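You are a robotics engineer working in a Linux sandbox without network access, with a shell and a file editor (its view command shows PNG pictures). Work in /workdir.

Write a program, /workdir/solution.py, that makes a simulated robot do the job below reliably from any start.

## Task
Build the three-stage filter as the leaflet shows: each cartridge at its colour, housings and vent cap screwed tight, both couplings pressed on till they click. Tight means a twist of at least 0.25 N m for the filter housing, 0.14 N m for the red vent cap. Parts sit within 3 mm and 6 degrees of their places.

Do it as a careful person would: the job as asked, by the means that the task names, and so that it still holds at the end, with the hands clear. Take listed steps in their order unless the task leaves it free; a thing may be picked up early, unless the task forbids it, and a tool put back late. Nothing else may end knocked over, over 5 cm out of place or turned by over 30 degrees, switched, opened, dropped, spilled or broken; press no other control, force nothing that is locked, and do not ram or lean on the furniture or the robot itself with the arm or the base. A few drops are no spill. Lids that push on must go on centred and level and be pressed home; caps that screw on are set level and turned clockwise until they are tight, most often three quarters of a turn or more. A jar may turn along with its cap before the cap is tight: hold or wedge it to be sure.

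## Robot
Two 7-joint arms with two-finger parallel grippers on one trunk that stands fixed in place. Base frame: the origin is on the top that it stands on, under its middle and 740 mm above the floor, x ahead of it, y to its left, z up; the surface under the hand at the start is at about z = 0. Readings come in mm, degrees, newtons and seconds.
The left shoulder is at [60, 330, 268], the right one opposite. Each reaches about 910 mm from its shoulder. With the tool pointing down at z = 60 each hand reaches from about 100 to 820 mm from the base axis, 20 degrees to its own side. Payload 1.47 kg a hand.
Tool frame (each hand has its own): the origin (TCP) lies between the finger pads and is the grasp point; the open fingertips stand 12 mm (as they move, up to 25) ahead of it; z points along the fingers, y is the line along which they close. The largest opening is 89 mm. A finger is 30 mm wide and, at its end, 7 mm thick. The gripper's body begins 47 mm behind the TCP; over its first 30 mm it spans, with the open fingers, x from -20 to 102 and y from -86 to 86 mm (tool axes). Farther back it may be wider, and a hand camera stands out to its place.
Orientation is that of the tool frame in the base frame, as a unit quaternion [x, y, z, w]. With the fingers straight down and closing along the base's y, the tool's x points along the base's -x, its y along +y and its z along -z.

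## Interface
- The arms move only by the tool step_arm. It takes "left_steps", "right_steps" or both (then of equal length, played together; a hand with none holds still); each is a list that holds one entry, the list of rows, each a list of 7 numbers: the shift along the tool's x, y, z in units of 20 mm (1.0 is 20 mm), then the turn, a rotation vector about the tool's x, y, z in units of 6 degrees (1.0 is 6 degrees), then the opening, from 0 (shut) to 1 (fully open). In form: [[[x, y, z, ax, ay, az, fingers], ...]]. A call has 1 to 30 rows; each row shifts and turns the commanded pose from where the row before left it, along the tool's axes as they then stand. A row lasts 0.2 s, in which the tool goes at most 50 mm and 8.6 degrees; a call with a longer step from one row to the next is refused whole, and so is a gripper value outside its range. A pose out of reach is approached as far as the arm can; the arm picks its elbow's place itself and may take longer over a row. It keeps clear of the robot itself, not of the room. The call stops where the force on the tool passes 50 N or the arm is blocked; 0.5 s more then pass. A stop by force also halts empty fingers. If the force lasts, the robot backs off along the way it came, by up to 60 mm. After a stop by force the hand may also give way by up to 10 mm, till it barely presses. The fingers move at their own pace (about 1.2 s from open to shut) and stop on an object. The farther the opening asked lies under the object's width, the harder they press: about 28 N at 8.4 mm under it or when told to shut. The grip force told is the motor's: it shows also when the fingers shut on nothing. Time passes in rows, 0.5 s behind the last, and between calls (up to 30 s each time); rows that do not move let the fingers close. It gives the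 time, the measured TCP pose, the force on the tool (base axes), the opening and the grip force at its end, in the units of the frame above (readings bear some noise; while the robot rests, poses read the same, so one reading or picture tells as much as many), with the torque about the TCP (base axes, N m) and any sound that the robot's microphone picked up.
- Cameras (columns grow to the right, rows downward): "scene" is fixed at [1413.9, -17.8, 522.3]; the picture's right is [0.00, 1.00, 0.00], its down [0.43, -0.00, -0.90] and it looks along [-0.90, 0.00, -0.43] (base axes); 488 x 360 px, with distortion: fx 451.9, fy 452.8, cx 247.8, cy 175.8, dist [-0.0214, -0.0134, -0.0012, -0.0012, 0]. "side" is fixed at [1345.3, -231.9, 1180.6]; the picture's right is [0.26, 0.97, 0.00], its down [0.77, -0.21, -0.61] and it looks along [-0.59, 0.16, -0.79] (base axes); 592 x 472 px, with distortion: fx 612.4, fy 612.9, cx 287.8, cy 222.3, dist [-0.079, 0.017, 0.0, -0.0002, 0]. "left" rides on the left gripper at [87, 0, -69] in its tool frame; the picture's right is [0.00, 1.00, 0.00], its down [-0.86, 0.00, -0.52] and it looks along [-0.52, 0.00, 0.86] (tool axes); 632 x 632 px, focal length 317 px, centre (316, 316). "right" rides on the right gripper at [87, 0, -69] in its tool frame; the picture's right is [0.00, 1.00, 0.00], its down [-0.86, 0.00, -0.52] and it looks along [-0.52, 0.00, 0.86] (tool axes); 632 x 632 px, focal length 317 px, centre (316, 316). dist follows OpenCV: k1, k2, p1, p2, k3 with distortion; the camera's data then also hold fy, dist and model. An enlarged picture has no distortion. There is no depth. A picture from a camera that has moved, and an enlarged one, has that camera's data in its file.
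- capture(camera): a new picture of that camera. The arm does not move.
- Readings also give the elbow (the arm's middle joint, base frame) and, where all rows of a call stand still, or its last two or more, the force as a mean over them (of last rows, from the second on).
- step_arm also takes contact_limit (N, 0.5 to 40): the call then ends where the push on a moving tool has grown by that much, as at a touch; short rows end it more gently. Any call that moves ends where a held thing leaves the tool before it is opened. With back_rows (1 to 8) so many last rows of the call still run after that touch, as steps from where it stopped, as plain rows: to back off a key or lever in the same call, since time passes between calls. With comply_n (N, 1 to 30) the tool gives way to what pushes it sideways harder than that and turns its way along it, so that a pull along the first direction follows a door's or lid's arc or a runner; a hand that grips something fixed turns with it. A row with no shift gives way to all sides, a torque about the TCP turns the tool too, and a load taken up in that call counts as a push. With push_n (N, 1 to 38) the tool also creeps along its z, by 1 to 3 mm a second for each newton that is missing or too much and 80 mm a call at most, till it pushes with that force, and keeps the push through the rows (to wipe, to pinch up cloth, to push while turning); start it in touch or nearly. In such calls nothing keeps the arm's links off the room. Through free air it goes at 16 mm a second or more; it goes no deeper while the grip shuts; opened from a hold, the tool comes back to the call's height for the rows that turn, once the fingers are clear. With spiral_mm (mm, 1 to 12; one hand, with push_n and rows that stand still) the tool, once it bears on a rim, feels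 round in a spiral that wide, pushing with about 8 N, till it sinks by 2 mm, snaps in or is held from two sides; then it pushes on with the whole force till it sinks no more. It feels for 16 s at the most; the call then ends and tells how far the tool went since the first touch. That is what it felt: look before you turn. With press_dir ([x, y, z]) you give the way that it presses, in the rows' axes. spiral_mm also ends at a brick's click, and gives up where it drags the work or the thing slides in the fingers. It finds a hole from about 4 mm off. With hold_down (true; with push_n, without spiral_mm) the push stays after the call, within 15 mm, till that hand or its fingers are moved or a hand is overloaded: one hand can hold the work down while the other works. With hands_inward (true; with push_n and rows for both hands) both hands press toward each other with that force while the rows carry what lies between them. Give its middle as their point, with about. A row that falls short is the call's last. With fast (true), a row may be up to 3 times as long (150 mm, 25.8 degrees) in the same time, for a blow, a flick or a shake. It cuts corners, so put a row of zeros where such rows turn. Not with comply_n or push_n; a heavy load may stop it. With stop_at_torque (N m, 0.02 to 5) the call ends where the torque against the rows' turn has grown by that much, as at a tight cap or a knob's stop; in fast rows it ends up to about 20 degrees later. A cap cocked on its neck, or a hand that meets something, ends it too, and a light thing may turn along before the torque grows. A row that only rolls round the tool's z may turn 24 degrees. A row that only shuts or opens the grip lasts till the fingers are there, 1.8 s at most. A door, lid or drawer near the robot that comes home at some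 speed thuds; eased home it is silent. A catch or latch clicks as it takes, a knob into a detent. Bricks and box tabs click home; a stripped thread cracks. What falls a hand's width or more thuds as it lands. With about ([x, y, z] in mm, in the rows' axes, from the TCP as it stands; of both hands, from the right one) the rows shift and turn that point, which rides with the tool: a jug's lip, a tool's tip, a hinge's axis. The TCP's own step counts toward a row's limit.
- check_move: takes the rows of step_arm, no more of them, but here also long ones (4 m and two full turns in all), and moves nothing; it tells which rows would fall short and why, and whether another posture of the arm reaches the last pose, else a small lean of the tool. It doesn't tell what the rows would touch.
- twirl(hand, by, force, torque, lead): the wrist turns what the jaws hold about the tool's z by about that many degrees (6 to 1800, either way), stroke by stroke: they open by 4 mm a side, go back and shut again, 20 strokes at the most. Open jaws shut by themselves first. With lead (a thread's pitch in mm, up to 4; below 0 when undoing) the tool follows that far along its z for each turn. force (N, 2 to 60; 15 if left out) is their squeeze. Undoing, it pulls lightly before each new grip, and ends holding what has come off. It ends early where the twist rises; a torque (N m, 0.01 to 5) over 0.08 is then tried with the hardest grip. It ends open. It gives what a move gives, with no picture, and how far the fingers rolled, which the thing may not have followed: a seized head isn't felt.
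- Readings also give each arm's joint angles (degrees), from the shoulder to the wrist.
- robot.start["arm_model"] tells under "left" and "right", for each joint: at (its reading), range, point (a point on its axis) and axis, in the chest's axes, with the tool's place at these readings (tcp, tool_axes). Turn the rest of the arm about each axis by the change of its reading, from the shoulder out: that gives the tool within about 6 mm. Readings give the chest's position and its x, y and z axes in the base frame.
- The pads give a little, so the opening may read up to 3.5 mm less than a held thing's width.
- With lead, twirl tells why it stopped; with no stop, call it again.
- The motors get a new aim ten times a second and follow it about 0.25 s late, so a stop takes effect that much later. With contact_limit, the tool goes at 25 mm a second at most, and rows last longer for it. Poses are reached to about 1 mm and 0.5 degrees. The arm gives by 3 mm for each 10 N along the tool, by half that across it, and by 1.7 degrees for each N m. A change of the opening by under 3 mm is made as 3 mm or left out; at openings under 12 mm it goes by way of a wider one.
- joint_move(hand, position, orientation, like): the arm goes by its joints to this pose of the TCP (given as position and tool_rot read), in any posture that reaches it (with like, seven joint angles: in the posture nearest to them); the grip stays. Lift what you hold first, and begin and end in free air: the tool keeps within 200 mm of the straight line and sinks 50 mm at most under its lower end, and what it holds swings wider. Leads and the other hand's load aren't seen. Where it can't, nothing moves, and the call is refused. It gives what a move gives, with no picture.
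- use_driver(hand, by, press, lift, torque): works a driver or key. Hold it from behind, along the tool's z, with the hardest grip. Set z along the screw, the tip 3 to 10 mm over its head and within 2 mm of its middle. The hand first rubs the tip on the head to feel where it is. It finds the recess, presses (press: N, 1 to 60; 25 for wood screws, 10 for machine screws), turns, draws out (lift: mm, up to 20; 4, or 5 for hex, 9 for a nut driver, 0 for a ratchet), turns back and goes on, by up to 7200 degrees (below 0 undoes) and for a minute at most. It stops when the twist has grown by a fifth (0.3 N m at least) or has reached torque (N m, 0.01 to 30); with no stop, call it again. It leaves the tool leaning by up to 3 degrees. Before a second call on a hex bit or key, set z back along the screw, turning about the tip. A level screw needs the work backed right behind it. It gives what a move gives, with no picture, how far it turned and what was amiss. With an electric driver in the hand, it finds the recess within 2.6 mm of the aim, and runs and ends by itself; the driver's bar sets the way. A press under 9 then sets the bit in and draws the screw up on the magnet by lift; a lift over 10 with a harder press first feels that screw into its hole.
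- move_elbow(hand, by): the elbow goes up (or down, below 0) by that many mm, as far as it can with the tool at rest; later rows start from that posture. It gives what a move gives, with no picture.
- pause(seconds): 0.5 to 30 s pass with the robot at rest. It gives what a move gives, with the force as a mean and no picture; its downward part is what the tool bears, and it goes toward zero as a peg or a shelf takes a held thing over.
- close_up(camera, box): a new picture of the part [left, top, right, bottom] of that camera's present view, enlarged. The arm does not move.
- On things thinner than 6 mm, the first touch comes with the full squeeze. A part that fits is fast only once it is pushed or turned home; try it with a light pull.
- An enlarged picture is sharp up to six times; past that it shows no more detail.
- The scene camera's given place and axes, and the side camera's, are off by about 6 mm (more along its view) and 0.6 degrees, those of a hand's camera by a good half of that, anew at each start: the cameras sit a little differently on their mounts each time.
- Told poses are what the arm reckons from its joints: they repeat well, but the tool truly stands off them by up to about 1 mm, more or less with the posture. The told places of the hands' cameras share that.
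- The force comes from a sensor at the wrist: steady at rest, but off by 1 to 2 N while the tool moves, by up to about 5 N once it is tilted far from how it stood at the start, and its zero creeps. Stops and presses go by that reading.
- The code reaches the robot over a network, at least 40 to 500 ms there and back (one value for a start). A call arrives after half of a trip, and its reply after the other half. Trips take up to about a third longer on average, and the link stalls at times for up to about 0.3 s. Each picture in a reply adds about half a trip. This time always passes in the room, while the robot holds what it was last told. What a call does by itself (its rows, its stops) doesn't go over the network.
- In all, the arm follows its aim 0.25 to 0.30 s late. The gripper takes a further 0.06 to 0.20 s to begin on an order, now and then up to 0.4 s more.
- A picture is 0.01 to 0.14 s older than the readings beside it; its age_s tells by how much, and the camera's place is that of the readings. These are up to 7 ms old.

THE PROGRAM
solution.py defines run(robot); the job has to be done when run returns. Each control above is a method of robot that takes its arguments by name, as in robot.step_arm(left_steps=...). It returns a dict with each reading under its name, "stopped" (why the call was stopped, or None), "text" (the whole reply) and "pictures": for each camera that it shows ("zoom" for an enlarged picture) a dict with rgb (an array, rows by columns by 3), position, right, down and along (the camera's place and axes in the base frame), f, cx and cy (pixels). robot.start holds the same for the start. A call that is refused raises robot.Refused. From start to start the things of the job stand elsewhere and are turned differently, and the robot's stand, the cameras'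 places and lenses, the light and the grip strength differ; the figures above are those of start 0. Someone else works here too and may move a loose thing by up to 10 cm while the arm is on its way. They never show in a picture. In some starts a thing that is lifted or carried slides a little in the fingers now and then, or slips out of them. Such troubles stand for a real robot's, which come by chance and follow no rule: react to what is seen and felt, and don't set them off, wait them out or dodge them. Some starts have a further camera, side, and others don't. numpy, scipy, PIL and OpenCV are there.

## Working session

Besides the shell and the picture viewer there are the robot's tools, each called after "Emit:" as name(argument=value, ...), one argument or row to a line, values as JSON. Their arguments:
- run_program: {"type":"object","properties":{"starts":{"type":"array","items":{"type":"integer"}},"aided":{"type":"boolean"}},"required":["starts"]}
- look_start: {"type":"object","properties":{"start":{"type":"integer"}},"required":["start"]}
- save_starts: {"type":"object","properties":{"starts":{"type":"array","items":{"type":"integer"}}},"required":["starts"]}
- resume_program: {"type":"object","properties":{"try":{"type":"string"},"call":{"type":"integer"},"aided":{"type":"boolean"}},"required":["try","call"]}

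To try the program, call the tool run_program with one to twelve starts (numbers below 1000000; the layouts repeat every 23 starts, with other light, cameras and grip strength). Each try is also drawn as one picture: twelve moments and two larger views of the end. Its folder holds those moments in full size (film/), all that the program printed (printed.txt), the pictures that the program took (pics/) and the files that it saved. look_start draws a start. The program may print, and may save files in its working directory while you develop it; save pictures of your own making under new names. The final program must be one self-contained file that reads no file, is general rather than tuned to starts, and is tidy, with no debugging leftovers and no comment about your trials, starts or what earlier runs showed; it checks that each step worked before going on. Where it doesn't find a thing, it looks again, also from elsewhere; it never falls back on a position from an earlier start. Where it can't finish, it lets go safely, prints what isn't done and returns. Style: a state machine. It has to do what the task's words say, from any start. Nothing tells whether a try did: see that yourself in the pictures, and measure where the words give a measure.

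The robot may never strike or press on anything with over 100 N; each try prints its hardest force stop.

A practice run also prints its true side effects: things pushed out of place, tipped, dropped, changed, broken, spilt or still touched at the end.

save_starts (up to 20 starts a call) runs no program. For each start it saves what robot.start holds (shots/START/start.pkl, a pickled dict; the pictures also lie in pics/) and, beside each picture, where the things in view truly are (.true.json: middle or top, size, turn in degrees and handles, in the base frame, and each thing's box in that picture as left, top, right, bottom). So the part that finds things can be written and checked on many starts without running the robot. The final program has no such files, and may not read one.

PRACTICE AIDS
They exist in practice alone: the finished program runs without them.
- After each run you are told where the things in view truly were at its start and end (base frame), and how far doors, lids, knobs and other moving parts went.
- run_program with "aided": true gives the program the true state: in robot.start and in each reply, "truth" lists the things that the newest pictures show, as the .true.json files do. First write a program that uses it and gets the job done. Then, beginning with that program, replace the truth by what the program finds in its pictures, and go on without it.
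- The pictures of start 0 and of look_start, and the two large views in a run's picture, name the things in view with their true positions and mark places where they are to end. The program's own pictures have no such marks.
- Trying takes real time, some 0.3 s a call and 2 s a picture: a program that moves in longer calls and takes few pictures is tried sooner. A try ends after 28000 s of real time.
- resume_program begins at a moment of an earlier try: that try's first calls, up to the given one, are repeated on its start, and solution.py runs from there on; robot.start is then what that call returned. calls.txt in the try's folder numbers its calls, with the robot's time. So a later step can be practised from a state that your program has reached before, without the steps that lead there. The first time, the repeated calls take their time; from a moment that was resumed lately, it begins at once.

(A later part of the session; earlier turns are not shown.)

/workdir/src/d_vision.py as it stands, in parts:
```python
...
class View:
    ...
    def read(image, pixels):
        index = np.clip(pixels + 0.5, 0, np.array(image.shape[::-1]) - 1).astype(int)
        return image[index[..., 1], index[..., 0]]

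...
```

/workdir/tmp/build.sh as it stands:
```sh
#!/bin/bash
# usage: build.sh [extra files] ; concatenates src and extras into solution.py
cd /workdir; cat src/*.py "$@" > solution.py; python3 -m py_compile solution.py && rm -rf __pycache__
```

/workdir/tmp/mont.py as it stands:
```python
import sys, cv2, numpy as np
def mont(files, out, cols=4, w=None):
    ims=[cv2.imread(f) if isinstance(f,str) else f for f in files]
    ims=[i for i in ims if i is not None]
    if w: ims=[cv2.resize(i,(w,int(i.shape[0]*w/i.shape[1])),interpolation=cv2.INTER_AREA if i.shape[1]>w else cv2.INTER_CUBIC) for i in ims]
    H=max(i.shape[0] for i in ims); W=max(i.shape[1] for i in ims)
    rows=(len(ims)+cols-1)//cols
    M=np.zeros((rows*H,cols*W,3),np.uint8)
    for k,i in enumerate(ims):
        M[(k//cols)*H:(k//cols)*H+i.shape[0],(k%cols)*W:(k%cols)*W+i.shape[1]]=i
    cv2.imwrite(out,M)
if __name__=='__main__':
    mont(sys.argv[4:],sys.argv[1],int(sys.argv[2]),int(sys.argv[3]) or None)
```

View /workdir/tmp/m.png

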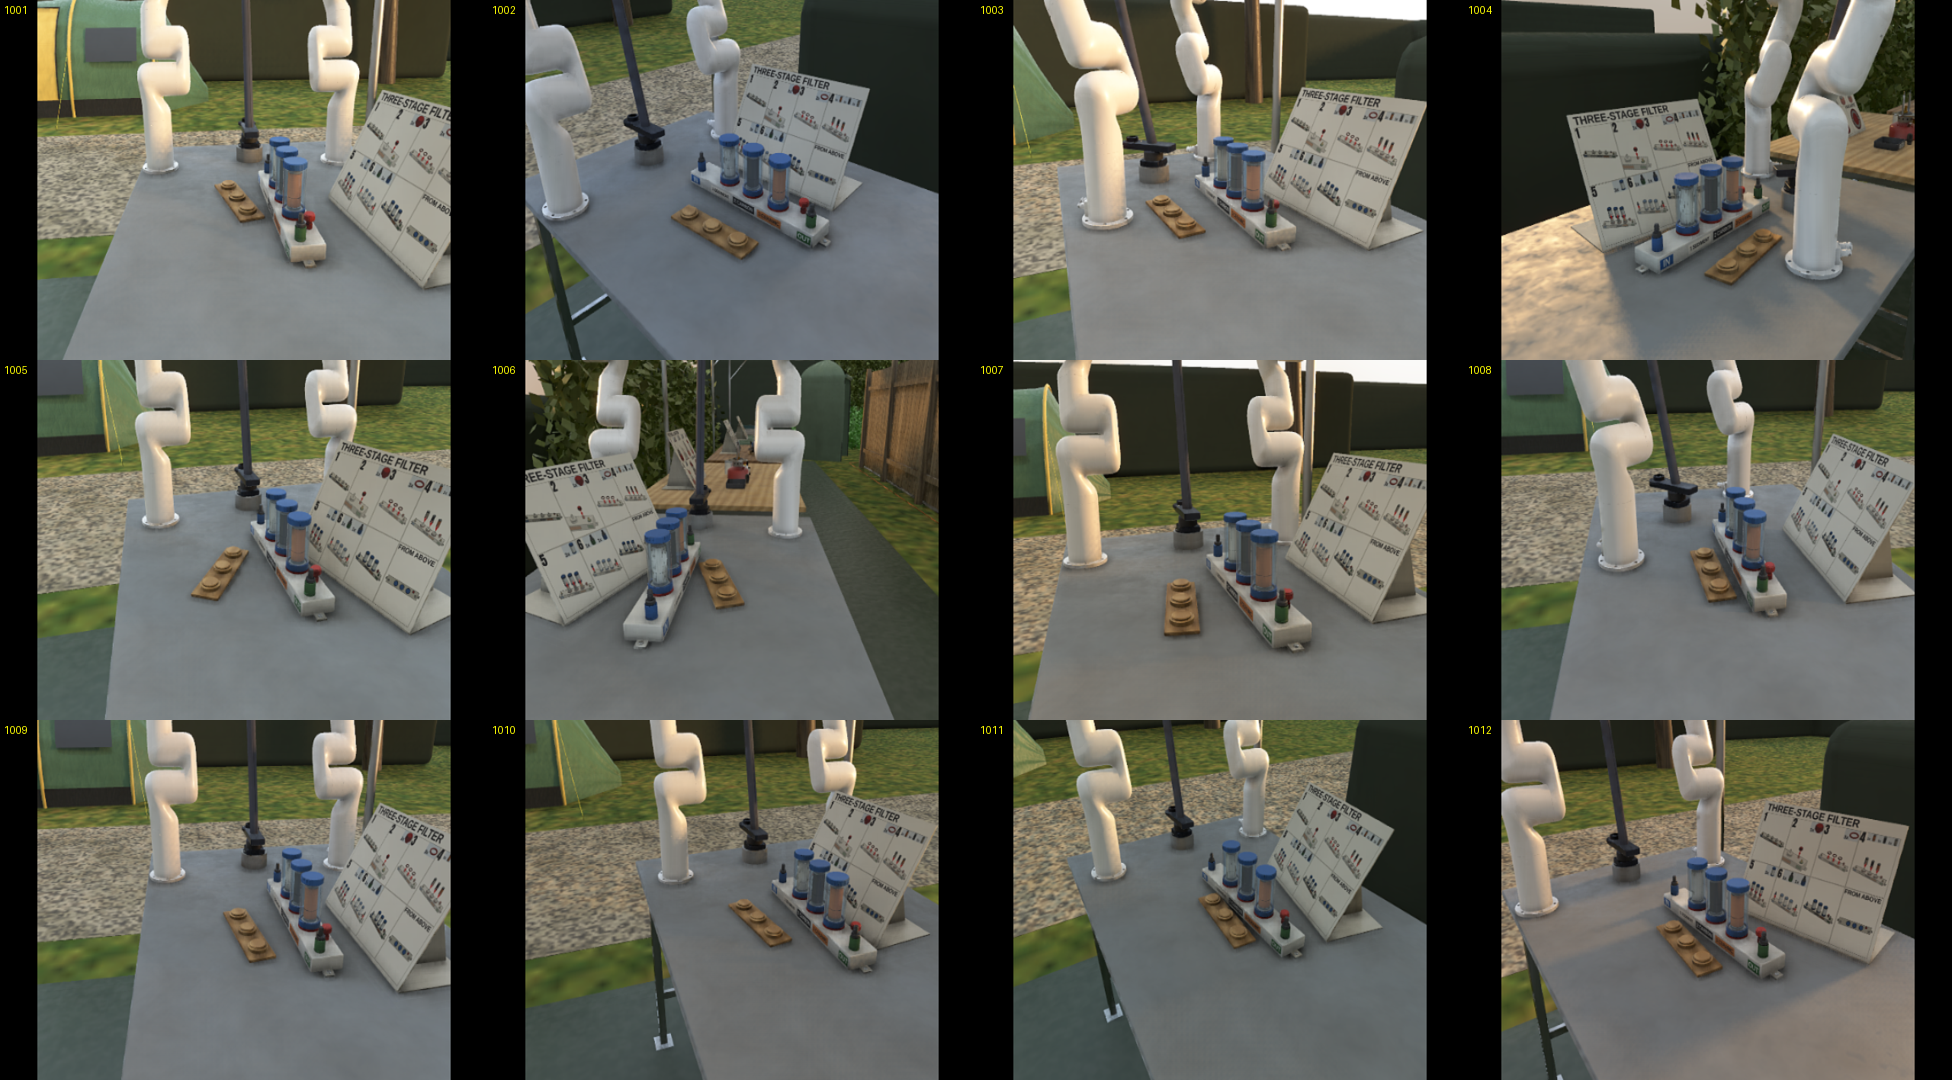

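Emit:
run_program(
  starts=[1013,1014,1015,1016,1017,1018,1019,1020,1021,1022,1023],
  aided=false,
)

```text
start 1013: the program ran to its end; ended at 2228 s after 872 calls; force stops 1, the hardest at 50 N; side effects: none; picture: runs/091_start1013/film.png
truly, at the start (base frame, mm): red seal ring middle [402.0, -98.0, 21.0], turned 9.0 degrees; white sediment cartridge middle [177.0, -152.0, 42.0], turned 141.0 degrees; red seal ring middle [486.0, -85.0, 21.0], turned 9.0 degrees; black carbon cartridge middle [272.0, -47.0, 42.0], turned 92.0 degrees; red seal ring middle [570.0, -72.0, 21.0], turned 9.0 degrees; orange ceramic cartridge middle [266.0, -237.0, 42.0], turned -71.0 degrees; filter housing middle [842.0, 13.0, 29.0], turned 83.0 degrees; filter housing middle [756.0, -208.0, 29.0], turned -91.0 degrees; filter housing middle [665.0, -130.0, 29.0], turned 94.0 degrees; blue hose coupling middle [196.0, -95.0, 13.0], turned -177.0 degrees; green hose coupling middle [135.0, 201.0, 13.0], turned -27.0 degrees; red vent cap middle [589.0, -179.0, 10.0], turned 139.0 degrees; filter leaflet middle [484.0, 281.0, 133.0], turned -19.0 degrees; seal board middle [486.0, -85.0, 11.0], turned 9.0 degrees
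truly, at the end (base frame, mm): red seal ring middle [360.0, 39.0, 37.0], turned -88.0 degrees; white sediment cartridge middle [360.0, 40.0, 93.0], turned 99.0 degrees; red seal ring middle [541.0, 40.0, 37.0], turned -98.0 degrees; black carbon cartridge middle [450.0, 40.0, 93.0], turned 90.0 degrees; red seal ring middle [449.0, 40.0, 37.0], turned -60.0 degrees; orange ceramic cartridge middle [540.0, 40.0, 93.0], turned -115.0 degrees; filter housing middle [540.0, 40.0, 96.0], turned 100.0 degrees; filter housing middle [450.0, 40.0, 96.0], turned -65.0 degrees; filter housing middle [360.0, 40.0, 96.0], turned -79.0 degrees; blue hose coupling middle [250.0, 28.0, 63.0], turned -150.0 degrees; green hose coupling middle [650.0, 28.0, 63.0], turned -115.0 degrees; red vent cap middle [607.0, 60.0, 56.0], turned 150.0 degrees

start 1014: the program ran to its end; ended at 1953 s after 936 calls; force stops 1, the hardest at 54 N; side effects: none; picture: runs/091_start1014/film.png
truly, at the start (base frame, mm): red seal ring middle [598.0, 151.0, 21.0], turned -161.0 degrees; white sediment cartridge middle [877.0, 76.0, 42.0], turned 177.0 degrees; red seal ring middle [518.0, 123.0, 21.0], turned -161.0 degrees; black carbon cartridge middle [668.0, 257.0, 42.0], turned -148.0 degrees; red seal ring middle [437.0, 96.0, 21.0], turned -161.0 degrees; orange ceramic cartridge middle [748.0, 137.0, 42.0], turned 112.0 degrees; filter housing middle [208.0, -166.0, 29.0], turned -85.0 degrees; filter housing middle [164.0, -14.0, 29.0], turned -47.0 degrees; filter housing middle [278.0, 122.0, 29.0], turned 172.0 degrees; blue hose coupling middle [798.0, 202.0, 13.0], turned -100.0 degrees; green hose coupling middle [741.0, -96.0, 24.0], turned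 -178.0 degrees; red vent cap middle [389.0, 278.0, 10.0], turned -46.0 degrees; filter leaflet middle [495.0, -148.0, 133.0], turned 175.0 degrees; seal board middle [518.0, 123.0, 11.0], turned -161.0 degrees
truly, at the end (base frame, mm): red seal ring middle [590.0, 10.0, 37.0], turned 140.0 degrees; white sediment cartridge middle [591.0, 10.0, 93.0], turned 148.0 degrees; red seal ring middle [499.0, 11.0, 37.0], turned 122.0 degrees; black carbon cartridge middle [500.0, 10.0, 93.0], turned -146.0 degrees; red seal ring middle [410.0, 11.0, 37.0], turned -27.0 degrees; orange ceramic cartridge middle [410.0, 10.0, 93.0], turned -150.0 degrees; filter housing middle [500.0, 10.0, 96.0], turned 91.0 degrees; filter housing middle [410.0, 10.0, 96.0], turned 122.0 degrees; filter housing middle [590.0, 10.0, 96.0], turned -150.0 degrees; blue hose coupling middle [700.0, 22.0, 63.0], turned 100.0 degrees; green hose coupling middle [300.0, 22.0, 63.0], turned 152.0 degrees; red vent cap middle [343.0, -10.0, 56.0], turned 124.0 degrees
fetch: the fingers didn't get the vent cap

start 1015: the program ran to its end; ended at 2327 s after 983 calls; force stops 0; side effects: none; picture: runs/091_start1015/film.png
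truly, at the start (base frame, mm): red seal ring middle [455.0, -114.0, 21.0], turned -4.0 degrees; white sediment cartridge middle [213.0, -120.0, 42.0], turned 8.0 degrees; red seal ring middle [540.0, -119.0, 21.0], turned -4.0 degrees; black carbon cartridge middle [343.0, -222.0, 42.0], turned -57.0 degrees; red seal ring middle [624.0, -124.0, 21.0], turned -4.0 degrees; orange ceramic cartridge middle [179.0, -246.0, 42.0], turned -153.0 degrees; filter housing middle [888.0, 122.0, 29.0], turned 88.0 degrees; filter housing middle [855.0, -180.0, 29.0], turned 21.0 degrees; filter housing middle [813.0, -45.0, 29.0], turned -111.0 degrees; blue hose coupling middle [280.0, -83.0, 13.0], turned -75.0 degrees; green hose coupling middle [120.0, -59.0, 13.0], turned -12.0 degrees; red vent cap middle [700.0, -214.0, 10.0], turned -36.0 degrees; filter leaflet middle [539.0, 170.0, 133.0], turned 7.0 degrees; seal board middle [540.0, -119.0, 11.0], turned -4.0 degrees
truly, at the end (base frame, mm): red seal ring middle [590.0, -10.0, 37.0], turned 44.0 degrees; white sediment cartridge middle [410.0, -10.0, 93.0], turned 7.0 degrees; red seal ring middle [500.0, -9.0, 37.0], turned -77.0 degrees; black carbon cartridge middle [500.0, -10.0, 93.0], turned -54.0 degrees; red seal ring middle [410.0, -10.0, 37.0], turned -50.0 degrees; orange ceramic cartridge middle [591.0, -10.0, 93.0], turned 135.0 degrees; filter housing middle [590.0, -10.0, 96.0], turned -15.0 degrees; filter housing middle [500.0, -10.0, 96.0], turned -65.0 degrees; filter housing middle [410.0, -10.0, 96.0], turned -47.0 degrees; blue hose coupling middle [300.0, -22.0, 63.0], turned 136.0 degrees; green hose coupling middle [700.0, -22.0, 63.0], turned -105.0 degrees; red vent cap middle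 [657.0, 10.0, 56.0], turned 2.0 degrees
fetch_ring: the ring doesn't lean on its peg

start 1016: the program ran to its end; ended at 1961 s after 957 calls; force stops 0; side effects: none; picture: runs/091_start1016/film.png
truly, at the start (base frame, mm): red seal ring middle [414.0, -190.0, 21.0], turned 16.0 degrees; white sediment cartridge middle [132.0, 3.0, 42.0], turned -23.0 degrees; red seal ring middle [496.0, -166.0, 21.0], turned 16.0 degrees; black carbon cartridge middle [290.0, -182.0, 42.0], turned -156.0 degrees; red seal ring middle [577.0, -143.0, 21.0], turned 16.0 degrees; orange ceramic cartridge middle [290.0, -265.0, 42.0], turned -93.0 degrees; filter housing middle [807.0, 179.0, 29.0], turned 66.0 degrees; filter housing middle [841.0, -219.0, 29.0], turned -167.0 degrees; filter housing middle [811.0, -72.0, 29.0], turned 86.0 degrees; blue hose coupling middle [187.0, -191.0, 13.0], turned -170.0 degrees; green hose coupling middle [111.0, 93.0, 13.0], turned -165.0 degrees; red vent cap middle [726.0, -125.0, 10.0], turned 179.0 degrees; filter leaflet middle [405.0, 144.0, 133.0], turned 0.0 degrees; seal board middle [496.0, -166.0, 11.0], turned 16.0 degrees
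truly, at the end (base frame, mm): red seal ring middle [499.0, -10.0, 36.0], turned -147.0 degrees; white sediment cartridge middle [409.0, -10.0, 93.0], turned -98.0 degrees; red seal ring middle [590.0, -11.0, 37.0], turned -119.0 degrees; black carbon cartridge middle [499.0, -10.0, 93.0], turned -157.0 degrees; red seal ring middle [410.0, -10.0, 37.0], turned -43.0 degrees; orange ceramic cartridge middle [590.0, -9.0, 93.0], turned -153.0 degrees; filter housing middle [590.0, -10.0, 96.0], turned 84.0 degrees; filter housing middle [500.0, -10.0, 96.0], turned -81.0 degrees; filter housing middle [410.0, -10.0, 96.0], turned -54.0 degrees; blue hose coupling middle [300.0, -22.0, 63.0], turned -150.0 degrees; green hose coupling middle [700.0, -22.0, 63.0], turned 155.0 degrees; red vent cap middle [657.0, 10.0, 56.0], turned -165.0 degrees

start 1017: the program ran to its end; ended at 1965 s after 818 calls; force stops 0; side effects: none; picture: runs/091_start1017/film.png
truly, at the start (base frame, mm): red seal ring middle [443.0, -125.0, 21.0], turned -7.0 degrees; white sediment cartridge middle [105.0, -130.0, 42.0], turned -20.0 degrees; red seal ring middle [528.0, -135.0, 21.0], turned -7.0 degrees; black carbon cartridge middle [353.0, -221.0, 42.0], turned 29.0 degrees; red seal ring middle [612.0, -145.0, 21.0], turned -7.0 degrees; orange ceramic cartridge middle [170.0, -238.0, 42.0], turned -85.0 degrees; filter housing middle [804.0, 76.0, 29.0], turned -170.0 degrees; filter housing middle [803.0, -53.0, 29.0], turned 113.0 degrees; filter housing middle [773.0, -190.0, 29.0], turned -78.0 degrees; blue hose coupling middle [190.0, -93.0, 13.0], turned -129.0 degrees; green hose coupling middle [285.0, -128.0, 13.0], turned -88.0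 degrees; red vent cap middle [563.0, -276.0, 10.0], turned 7.0 degrees; filter leaflet middle [397.0, 146.0, 133.0], turned 5.0 degrees; seal board middle [528.0, -135.0, 11.0], turned -7.0 degrees
truly, at the end (base frame, mm): red seal ring middle [590.0, -11.0, 37.0], turned 25.0 degrees; white sediment cartridge middle [409.0, -10.0, 93.0], turned -54.0 degrees; red seal ring middle [500.0, -10.0, 37.0], turned -55.0 degrees; black carbon cartridge middle [499.0, -10.0, 93.0], turned 28.0 degrees; red seal ring middle [409.0, -10.0, 37.0], turned 66.0 degrees; orange ceramic cartridge middle [590.0, -10.0, 93.0], turned 93.0 degrees; filter housing middle [410.0, -10.0, 96.0], turned -125.0 degrees; filter housing middle [500.0, -10.0, 96.0], turned -53.0 degrees; filter housing middle [590.0, -10.0, 96.0], turned -104.0 degrees; blue hose coupling middle [300.0, -22.0, 63.0], turned -151.0 degrees; green hose coupling middle [700.0, -22.0, 63.0], turned -106.0 degrees; red vent cap middle [657.0, 10.0, 56.0], turned -127.0 degrees

start 1018: the program ran to its end; ended at 2016 s after 944 calls; force stops 0; side effects: none; picture: runs/091_start1018/film.png
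truly, at the start (base frame, mm): red seal ring middle [420.0, -163.0, 21.0], turned -3.0 degrees; white sediment cartridge middle [142.0, 31.0, 42.0], turned -91.0 degrees; red seal ring middle [504.0, -167.0, 21.0], turned -3.0 degrees; black carbon cartridge middle [386.0, -72.0, 42.0], turned -168.0 degrees; red seal ring middle [589.0, -172.0, 21.0], turned -3.0 degrees; orange ceramic cartridge middle [324.0, -71.0, 42.0], turned 76.0 degrees; filter housing middle [826.0, 117.0, 29.0], turned 130.0 degrees; filter housing middle [860.0, -202.0, 29.0], turned -41.0 degrees; filter housing middle [725.0, -102.0, 29.0], turned 62.0 degrees; blue hose coupling middle [234.0, -19.0, 13.0], turned 45.0 degrees; green hose coupling middle [169.0, 220.0, 13.0], turned 22.0 degrees; red vent cap middle [572.0, -316.0, 10.0], turned 165.0 degrees; filter leaflet middle [465.0, 147.0, 133.0], turned 3.0 degrees; seal board middle [504.0, -167.0, 11.0], turned -3.0 degrees
truly, at the end (base frame, mm): red seal ring middle [590.0, -10.0, 37.0], turned 74.0 degrees; white sediment cartridge middle [410.0, -10.0, 93.0], turned 163.0 degrees; red seal ring middle [499.0, -10.0, 37.0], turned 56.0 degrees; black carbon cartridge middle [499.0, -10.0, 93.0], turned 57.0 degrees; red seal ring middle [409.0, -10.0, 37.0], turned 9.0 degrees; orange ceramic cartridge middle [590.0, -10.0, 93.0], turned 76.0 degrees; filter housing middle [590.0, -10.0, 96.0], turned 117.0 degrees; filter housing middle [500.0, -10.0, 96.0], turned -124.0 degrees; filter housing middle [410.0, -10.0, 96.0], turned -77.0 degrees; blue hose coupling middle [300.0, -22.0, 63.0], turned -162.0 degrees; green hose coupling middle [700.0, -22.0, 63.0], turned -122.0 degrees; red vent cap middle [657.0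, 10.0, 56.0], turned -165.0 degrees

start 1019: the program ran to its end; ended at 2163 s after 967 calls; force stops 0; side effects: none; picture: runs/091_start1019/film.png
truly, at the start (base frame, mm): red seal ring middle [364.0, -90.0, 21.0], turned -3.0 degrees; white sediment cartridge middle [116.0, -115.0, 42.0], turned 8.0 degrees; red seal ring middle [448.0, -94.0, 21.0], turned -3.0 degrees; black carbon cartridge middle [265.0, -65.0, 42.0], turned 179.0 degrees; red seal ring middle [533.0, -98.0, 21.0], turned -3.0 degrees; orange ceramic cartridge middle [219.0, -125.0, 42.0], turned 73.0 degrees; filter housing middle [736.0, 115.0, 29.0], turned -81.0 degrees; filter housing middle [722.0, -144.0, 29.0], turned 97.0 degrees; filter housing middle [654.0, -38.0, 29.0], turned 28.0 degrees; blue hose coupling middle [162.0, 86.0, 13.0], turned -84.0 degrees; green hose coupling middle [194.0, 160.0, 24.0], turned 19.0 degrees; red vent cap middle [569.0, -187.0, 10.0], turned 166.0 degrees; filter leaflet middle [426.0, 344.0, 133.0], turned 1.0 degrees; seal board middle [448.0, -94.0, 11.0], turned -3.0 degrees
truly, at the end (base frame, mm): red seal ring middle [359.0, 40.0, 37.0], turned -92.0 degrees; white sediment cartridge middle [359.0, 40.0, 93.0], turned 66.0 degrees; red seal ring middle [540.0, 39.0, 37.0], turned 27.0 degrees; black carbon cartridge middle [450.0, 39.0, 93.0], turned 179.0 degrees; red seal ring middle [449.0, 40.0, 37.0], turned 25.0 degrees; orange ceramic cartridge middle [539.0, 40.0, 93.0], turned 73.0 degrees; filter housing middle [450.0, 40.0, 96.0], turned 134.0 degrees; filter housing middle [360.0, 40.0, 96.0], turned 133.0 degrees; filter housing middle [540.0, 40.0, 96.0], turned -127.0 degrees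; blue hose coupling middle [250.0, 28.0, 63.0], turned -135.0 degrees; green hose coupling middle [650.0, 28.0, 63.0], turned 104.0 degrees; red vent cap middle [607.0, 60.0, 56.0], turned -30.0 degrees
fetch_ring: the ring doesn't lean on its peg
fetch: the fingers didn't get the housing
set_on_seat: what the right hand held has slipped out
set_on_seat: what the left hand held has slipped out

start 1020: the program ran to its end; ended at 2119 s after 1000 calls; force stops 0; side effects: none; picture: runs/091_start1020/film.png
truly, at the start (base frame, mm): red seal ring middle [84.0, -197.0, 21.0], turned -41.0 degrees; white sediment cartridge middle [44.0, 132.0, 42.0], turned -12.0 degrees; red seal ring middle [148.0, -254.0, 21.0], turned -41.0 degrees; black carbon cartridge middle [84.0, -45.0, 42.0], turned 65.0 degrees; red seal ring middle [212.0, -310.0, 21.0], turned -41.0 degrees; orange ceramic cartridge middle [-39.0, -78.0, 42.0], turned -85.0 degrees; filter housing middle [604.0, -293.0, 29.0], turned 72.0 degrees; filter housing middle [548.0, -419.0, 29.0], turned -62.0 degrees; filter housing middle [431.0, -496.0, 29.0], turned -119.0 degrees; blue hose coupling middle [114.0, 46.0, 13.0], turned -129.0 degrees; green hose coupling middle [130.0, 162.0, 13.0], turned -20.0 degrees; red vent cap middle [354.0, -323.0, 10.0], turned -78.0 degrees; filter leaflet middle [449.0, -4.0, 133.0], turned -55.0 degrees; seal board middle [148.0, -254.0, 11.0], turned -41.0 degrees
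truly, at the end (base frame, mm): red seal ring middle [311.0, -184.0, 37.0], turned 74.0 degrees; white sediment cartridge middle [247.0, -120.0, 93.0], turned -28.0 degrees; red seal ring middle [375.0, -247.0, 37.0], turned 90.0 degrees; black carbon cartridge middle [311.0, -183.0, 93.0], turned -167.0 degrees; red seal ring middle [248.0, -120.0, 37.0], turned -115.0 degrees; orange ceramic cartridge middle [375.0, -248.0, 93.0], turned 107.0 degrees; filter housing middle [248.0, -120.0, 96.0], turned 88.0 degrees; filter housing middle [311.0, -184.0, 96.0], turned -77.0 degrees; filter housing middle [375.0, -247.0, 96.0], turned -71.0 degrees; blue hose coupling middle [161.0, -51.0, 63.0], turned 61.0 degrees; green hose coupling middle [444.0, -334.0, 63.0], turned 0.0 degrees; red vent cap middle [436.0, -281.0, 56.0], turned 114.0 degrees
fetch: what the left hand held has slipped out

start 1021: the simulator could not run this start; take another

start 1022: the program ran to its end; ended at 2215 s after 892 calls; force stops 1, the hardest at 50 N; side effects: none; picture: runs/091_start1022/film.png
truly, at the start (base frame, mm): red seal ring middle [395.0, -112.0, 21.0], turned -7.0 degrees; white sediment cartridge middle [233.0, -183.0, 42.0], turned -157.0 degrees; red seal ring middle [479.0, -122.0, 21.0], turned -7.0 degrees; black carbon cartridge middle [494.0, -232.0, 42.0], turned 50.0 degrees; red seal ring middle [564.0, -133.0, 21.0], turned -7.0 degrees; orange ceramic cartridge middle [327.0, -236.0, 42.0], turned 108.0 degrees; filter housing middle [792.0, -5.0, 29.0], turned 56.0 degrees; filter housing middle [808.0, -102.0, 29.0], turned -49.0 degrees; filter housing middle [755.0, -217.0, 29.0], turned -137.0 degrees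; blue hose coupling middle [282.0, -101.0, 13.0], turned 104.0 degrees; green hose coupling middle [243.0, 148.0, 13.0], turned -50.0 degrees; red vent cap middle [654.0, -274.0, 10.0], turned 140.0 degrees; filter leaflet middle [559.0, 197.0, 133.0], turned 7.0 degrees; seal board middle [479.0, -122.0, 11.0], turned -7.0 degrees
truly, at the end (base frame, mm): red seal ring middle [590.0, -10.0, 37.0], turned -155.0 degrees; white sediment cartridge middle [410.0, -10.0, 93.0], turned -162.0 degrees; red seal ring middle [500.0, -10.0, 37.0], turned -68.0 degrees; black carbon cartridge middle [500.0, -11.0, 93.0], turned 51.0 degrees; red seal ring middle [410.0, -10.0, 37.0], turned 163.0 degrees; orange ceramic cartridge middle [590.0, -10.0, 93.0], turned 50.0 degrees; filter housing middle [590.0, -10.0, 96.0], turned -92.0 degrees; filter housing middle [500.0, -10.0, 96.0], turned -100.0 degrees; filter housing middle [410.0, -10.0, 96.0], turned -140.0 degrees; blue hose coupling middle [300.0, -22.0, 63.0], turned 135.0 degrees; green hose coupling middle [700.0, -22.0, 63.0], turned -105.0 degrees; red vent cap middle [657.0, 10.0, 56.0], turned -173.0 degrees

start 1023: the program ran to its end; ended at 2315 s after 1036 calls; force stops 0; side effects: tri bowl0 on the floor; picture: runs/091_start1023/film.png
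truly, at the start (base frame, mm): red seal ring middle [366.0, -100.0, 21.0], turned -15.0 degrees; white sediment cartridge middle [77.0, -168.0, 42.0], turned 14.0 degrees; red seal ring middle [448.0, -123.0, 21.0], turned -15.0 degrees; black carbon cartridge middle [226.0, -52.0, 42.0], turned 143.0 degrees; red seal ring middle [530.0, -146.0, 21.0], turned -15.0 degrees; orange ceramic cartridge middle [187.0, 126.0, 42.0], turned 125.0 degrees; filter housing middle [880.0, -25.0, 29.0], turned 114.0 degrees; filter housing middle [798.0, -168.0, 29.0], turned 122.0 degrees; filter housing middle [756.0, -29.0, 29.0], turned -16.0 degrees; blue hose coupling middle [180.0, 36.0, 13.0], turned -136.0 degrees; green hose coupling middle [148.0, -19.0, 24.0], turned 8.0 degrees; red vent cap middle [624.0, -145.0, 10.0], turned 34.0 degrees; filter leaflet middle [416.0, 319.0, 133.0], turned 5.0 degrees; seal board middle [448.0, -123.0, 11.0], turned -15.0 degrees
truly, at the end (base frame, mm): red seal ring middle [450.0, 40.0, 37.0], turned -103.0 degrees; white sediment cartridge middle [360.0, 40.0, 93.0], turned -19.0 degrees; red seal ring middle [540.0, 40.0, 37.0], turned -108.0 degrees; black carbon cartridge middle [450.0, 40.0, 93.0], turned 142.0 degrees; red seal ring middle [360.0, 40.0, 37.0], turned -105.0 degrees; orange ceramic cartridge middle [540.0, 40.0, 93.0], turned 48.0 degrees; filter housing middle [1214.0, 25.0, -709.0], turned -78.0 degrees; filter housing middle [902.0, -180.0, 29.0], turned 27.0 degrees; filter housing middle [756.0, -29.0, 29.0], turned -16.0 degrees; blue hose coupling middle [180.0, 36.0, 13.0], turned -136.0 degrees; green hose coupling middle [148.0, -19.0, 24.0], turned 8.0 degrees; red vent cap middle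 [607.0, 60.0, 56.0], turned 39.0 degrees
fetch: what the left hand held has slipped out
inspect: the housing is gone
inspect: the housing is gone
fetch: what the right hand held has slipped out
fetch: the fingers didn't get the housing
inspect: the housing is gone
inspect: the housing is gone
inspect: the housing is gone
inspect: the housing is gone
not done: the housing at (-90.0, 0.0) on the manifold
not done: the housing at (0.0, 0.0) on the manifold
not done: the housing at (90.0, 0.0) on the manifold
not done: the blue coupling at (-200.0, -12.0) on the manifold
not done: the green coupling at (200.0, -12.0) on the manifold
```

View /workdir/runs/091_start1023/film.png

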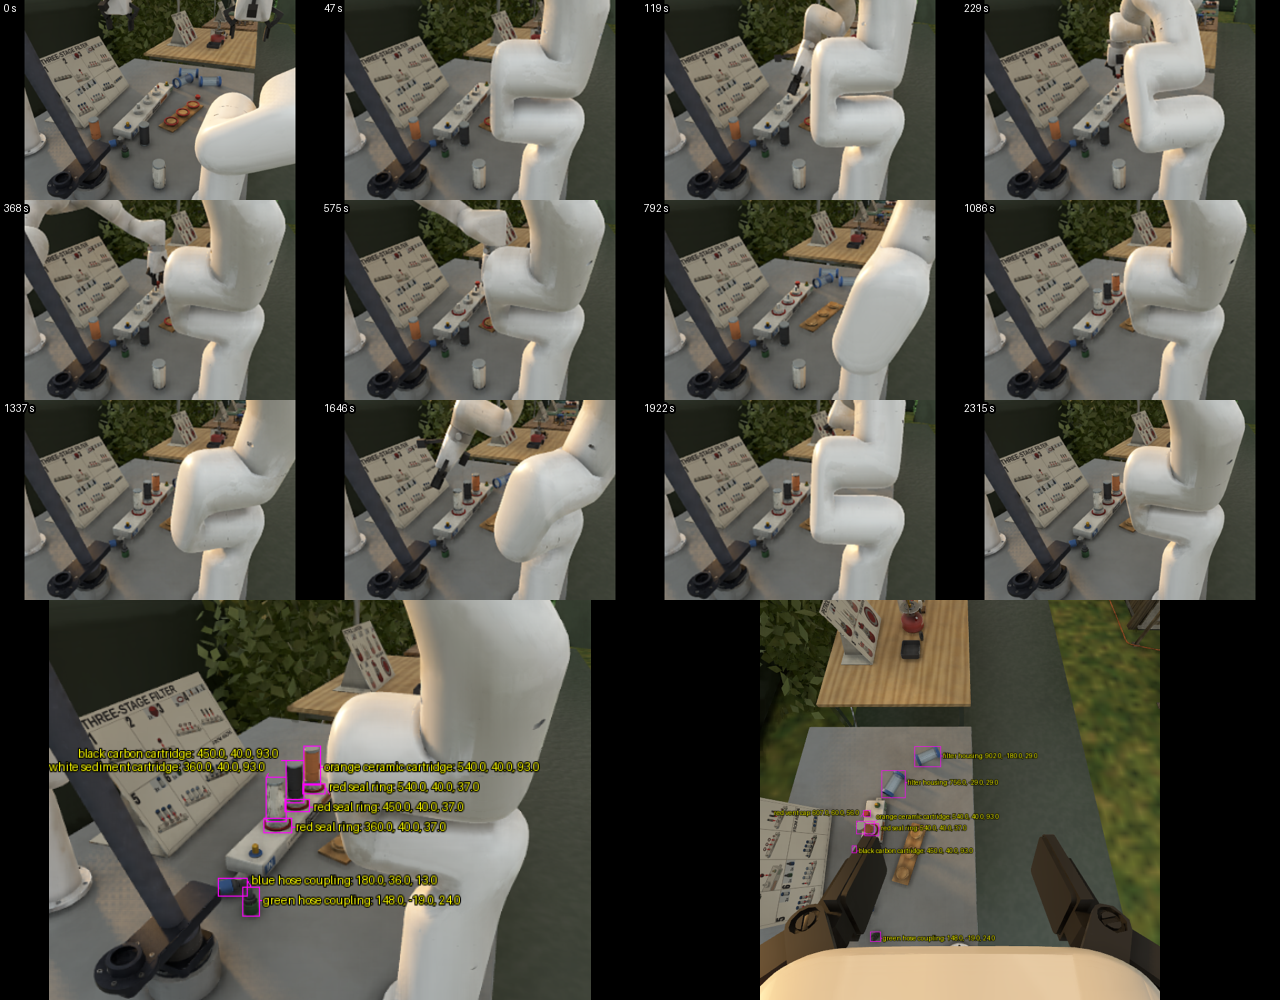

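```bash
cd /workdir; head -3 runs/091_start1023/calls.txt; ls runs/091_start1023/pics | grep png | tr '\n' ' '; echo; ls runs/091_start1023/film; cat runs/091_start1013/printed.txt; grep -i -E "force|stop" runs/091_start1013/calls.txt | head
```

```text
1 1.1 s step_arm
2 3.1 s step_arm
3 4.3 s step_arm
000_left.png 000_right.png 000_scene.png 000_side.png 010_left.png 014_left.png 017_left.png 021_left.png 027_right.png 031_right.png 034_right.png 038_right.png 043_zoom.png 048_zoom.png 052_zoom.png 057_zoom.png 065_zoom.png 068_zoom.png 073_zoom.png 078_zoom.png 085_zoom.png 090_zoom.png 1004_zoom.png 1007_zoom.png 100_zoom.png 1011_zoom.png 1017_left.png 1020_left.png 1023_left.png 1026_left.png 1030_right.png 1033_right.png 1036_right.png 1039_right.png 1043_right.png 1046_right.png 1052_right.png 1056_right.png 1060_zoom.png 1068_zoom.png 1072_zoom.png 1078_zoom.png 1081_zoom.png 1085_zoom.png 1089_zoom.png 1095_zoom.png 110_zoom.png 170_zoom.png 179_zoom.png 195_zoom.png 204_zoom.png 209_zoom.png 223_zoom.png 232_zoom.png 246_zoom.png 255_zoom.png 259_zoom.png 272_zoom.png 281_zoom.png 297_zoom.png 305_zoom.png 309_zoom.png 321_zoom.png 326_zoom.png 331_zoom.png 336_zoom.png 342_zoom.png 346_zoom.png 350_zoom.png 361_zoom.png 373_zoom.png 391_zoom.png 401_zoom.png 411_zoom.png 424_zoom.png 431_zoom.png 444_zoom.png 458_zoom.png 462_zoom.png 466_zoom.png 470_zoom.png 474_zoom.png 480_zoom.png 483_zoom.png 487_zoom.png 492_zoom.png 498_zoom.png 509_zoom.png 522_left.png 525_left.png 528_left.png 531_left.png 535_right.png 538_right.png 541_right.png 544_right.png 548_right.png 551_right.png 557_right.png 562_right.png 568_zoom.png 575_zoom.png 580_left.png 583_left.png 586_left.png 589_left.png 595_right.png 598_right.png 601_right.png 604_right.png 608_right.png 611_right.png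 617_right.png 621_right.png 628_zoom.png 635_zoom.png 640_left.png 643_left.png 646_left.png 649_left.png 654_right.png 657_right.png 660_right.png 664_right.png 668_right.png 671_right.png 677_right.png 681_right.png 687_zoom.png 693_zoom.png 698_zoom.png 701_zoom.png 704_zoom.png 707_zoom.png 711_zoom.png 715_zoom.png 721_zoom.png 728_zoom.png 740_left.png 743_left.png 746_left.png 749_left.png 755_right.png 758_right.png 761_right.png 764_right.png 768_right.png 771_right.png 778_right.png 782_right.png 788_zoom.png 794_zoom.png 798_zoom.png 802_zoom.png 805_zoom.png 808_zoom.png 811_zoom.png 815_zoom.png 821_zoom.png 828_zoom.png 839_zoom.png 842_zoom.png 847_left.png 850_left.png 853_left.png 856_left.png 860_right.png 863_right.png 866_right.png 870_right.png 874_right.png 877_right.png 883_right.png 887_right.png 890_right.png 894_zoom.png 901_zoom.png 910_zoom.png 913_zoom.png 916_zoom.png 920_zoom.png 923_zoom.png 927_zoom.png 932_left.png 935_left.png 938_left.png 941_left.png 945_right.png 948_right.png 951_right.png 954_right.png 959_right.png 962_right.png 968_right.png 972_right.png 975_right.png 979_zoom.png 982_zoom.png 986_zoom.png 989_zoom.png 996_zoom.png 
00_0s.png
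01_47s.png
02_119s.png
03_229s.png
04_368s.png
05_575s.png
06_792s.png
07_1086s.png
08_1337s.png
09_1646s.png
10_1922s.png
11_2315s.png
```

```bash
cd /workdir/runs/091_start1023/pics && python3 /workdir/tmp/mont.py /workdir/tmp/m.png 4 420 492_zoom.png 498_zoom.png 509_zoom.png 525_left.png 528_left.png 541_right.png 562_right.png 568_zoom.png 575_zoom.png 628_zoom.png 635_zoom.png 687_zoom.png; sed -n '478,510p' ../calls.txt | tr '\n' ';'
```

```text
478 1136.5 s capture;479 1139.5 s joint_move;480 1141.0 s pause;481 1141.6 s capture;482 1143.9 s joint_move;483 1145.4 s pause;484 1145.9 s capture;485 1148.7 s joint_move;486 1150.2 s pause;487 1150.8 s capture;488 1153.2 s joint_move;489 1154.8 s pause;490 1155.3 s capture;491 1157.7 s joint_move;492 1159.3 s pause;493 1159.8 s capture;494 1174.5 s joint_move;495 1177.2 s joint_move;496 1178.7 s pause;497 1179.4 s capture;498 1182.8 s joint_move;499 1184.3 s pause;500 1184.9 s capture;501 1189.1 s joint_move;502 1191.1 s joint_move;503 1193.4 s joint_move;504 1195.6 s joint_move;505 1197.2 s pause;506 1197.8 s capture;507 1202.2 s joint_move;508 1205.1 s joint_move;509 1206.7 s pause;510 1207.3 s capture;
```

View /workdir/tmp/m.png

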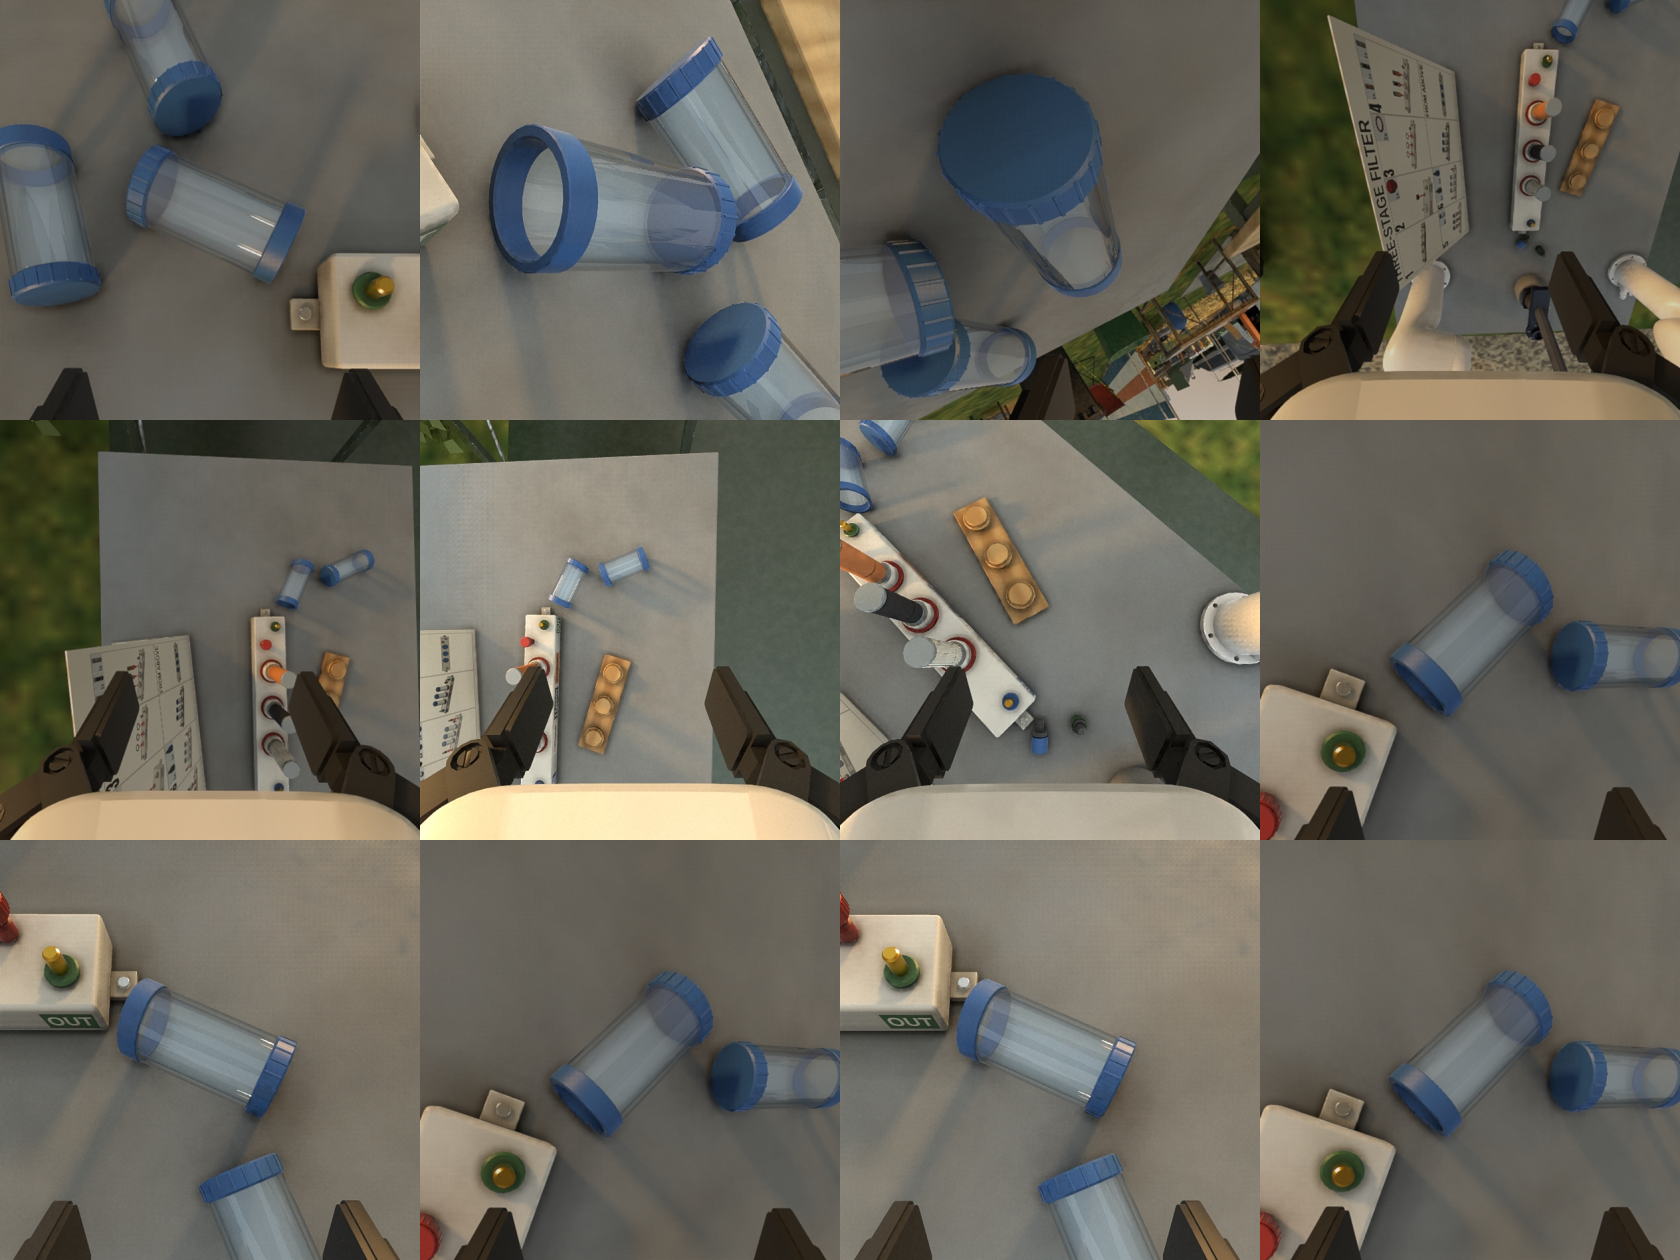

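```bash
cd /workdir && python3 - <<'EOF'
p='/workdir/tmp/z_debug.py'; s=open(p).read()
print('heard' in s)
EOF
tmp/build.sh tmp/z_debug.py
```

```text
True
```

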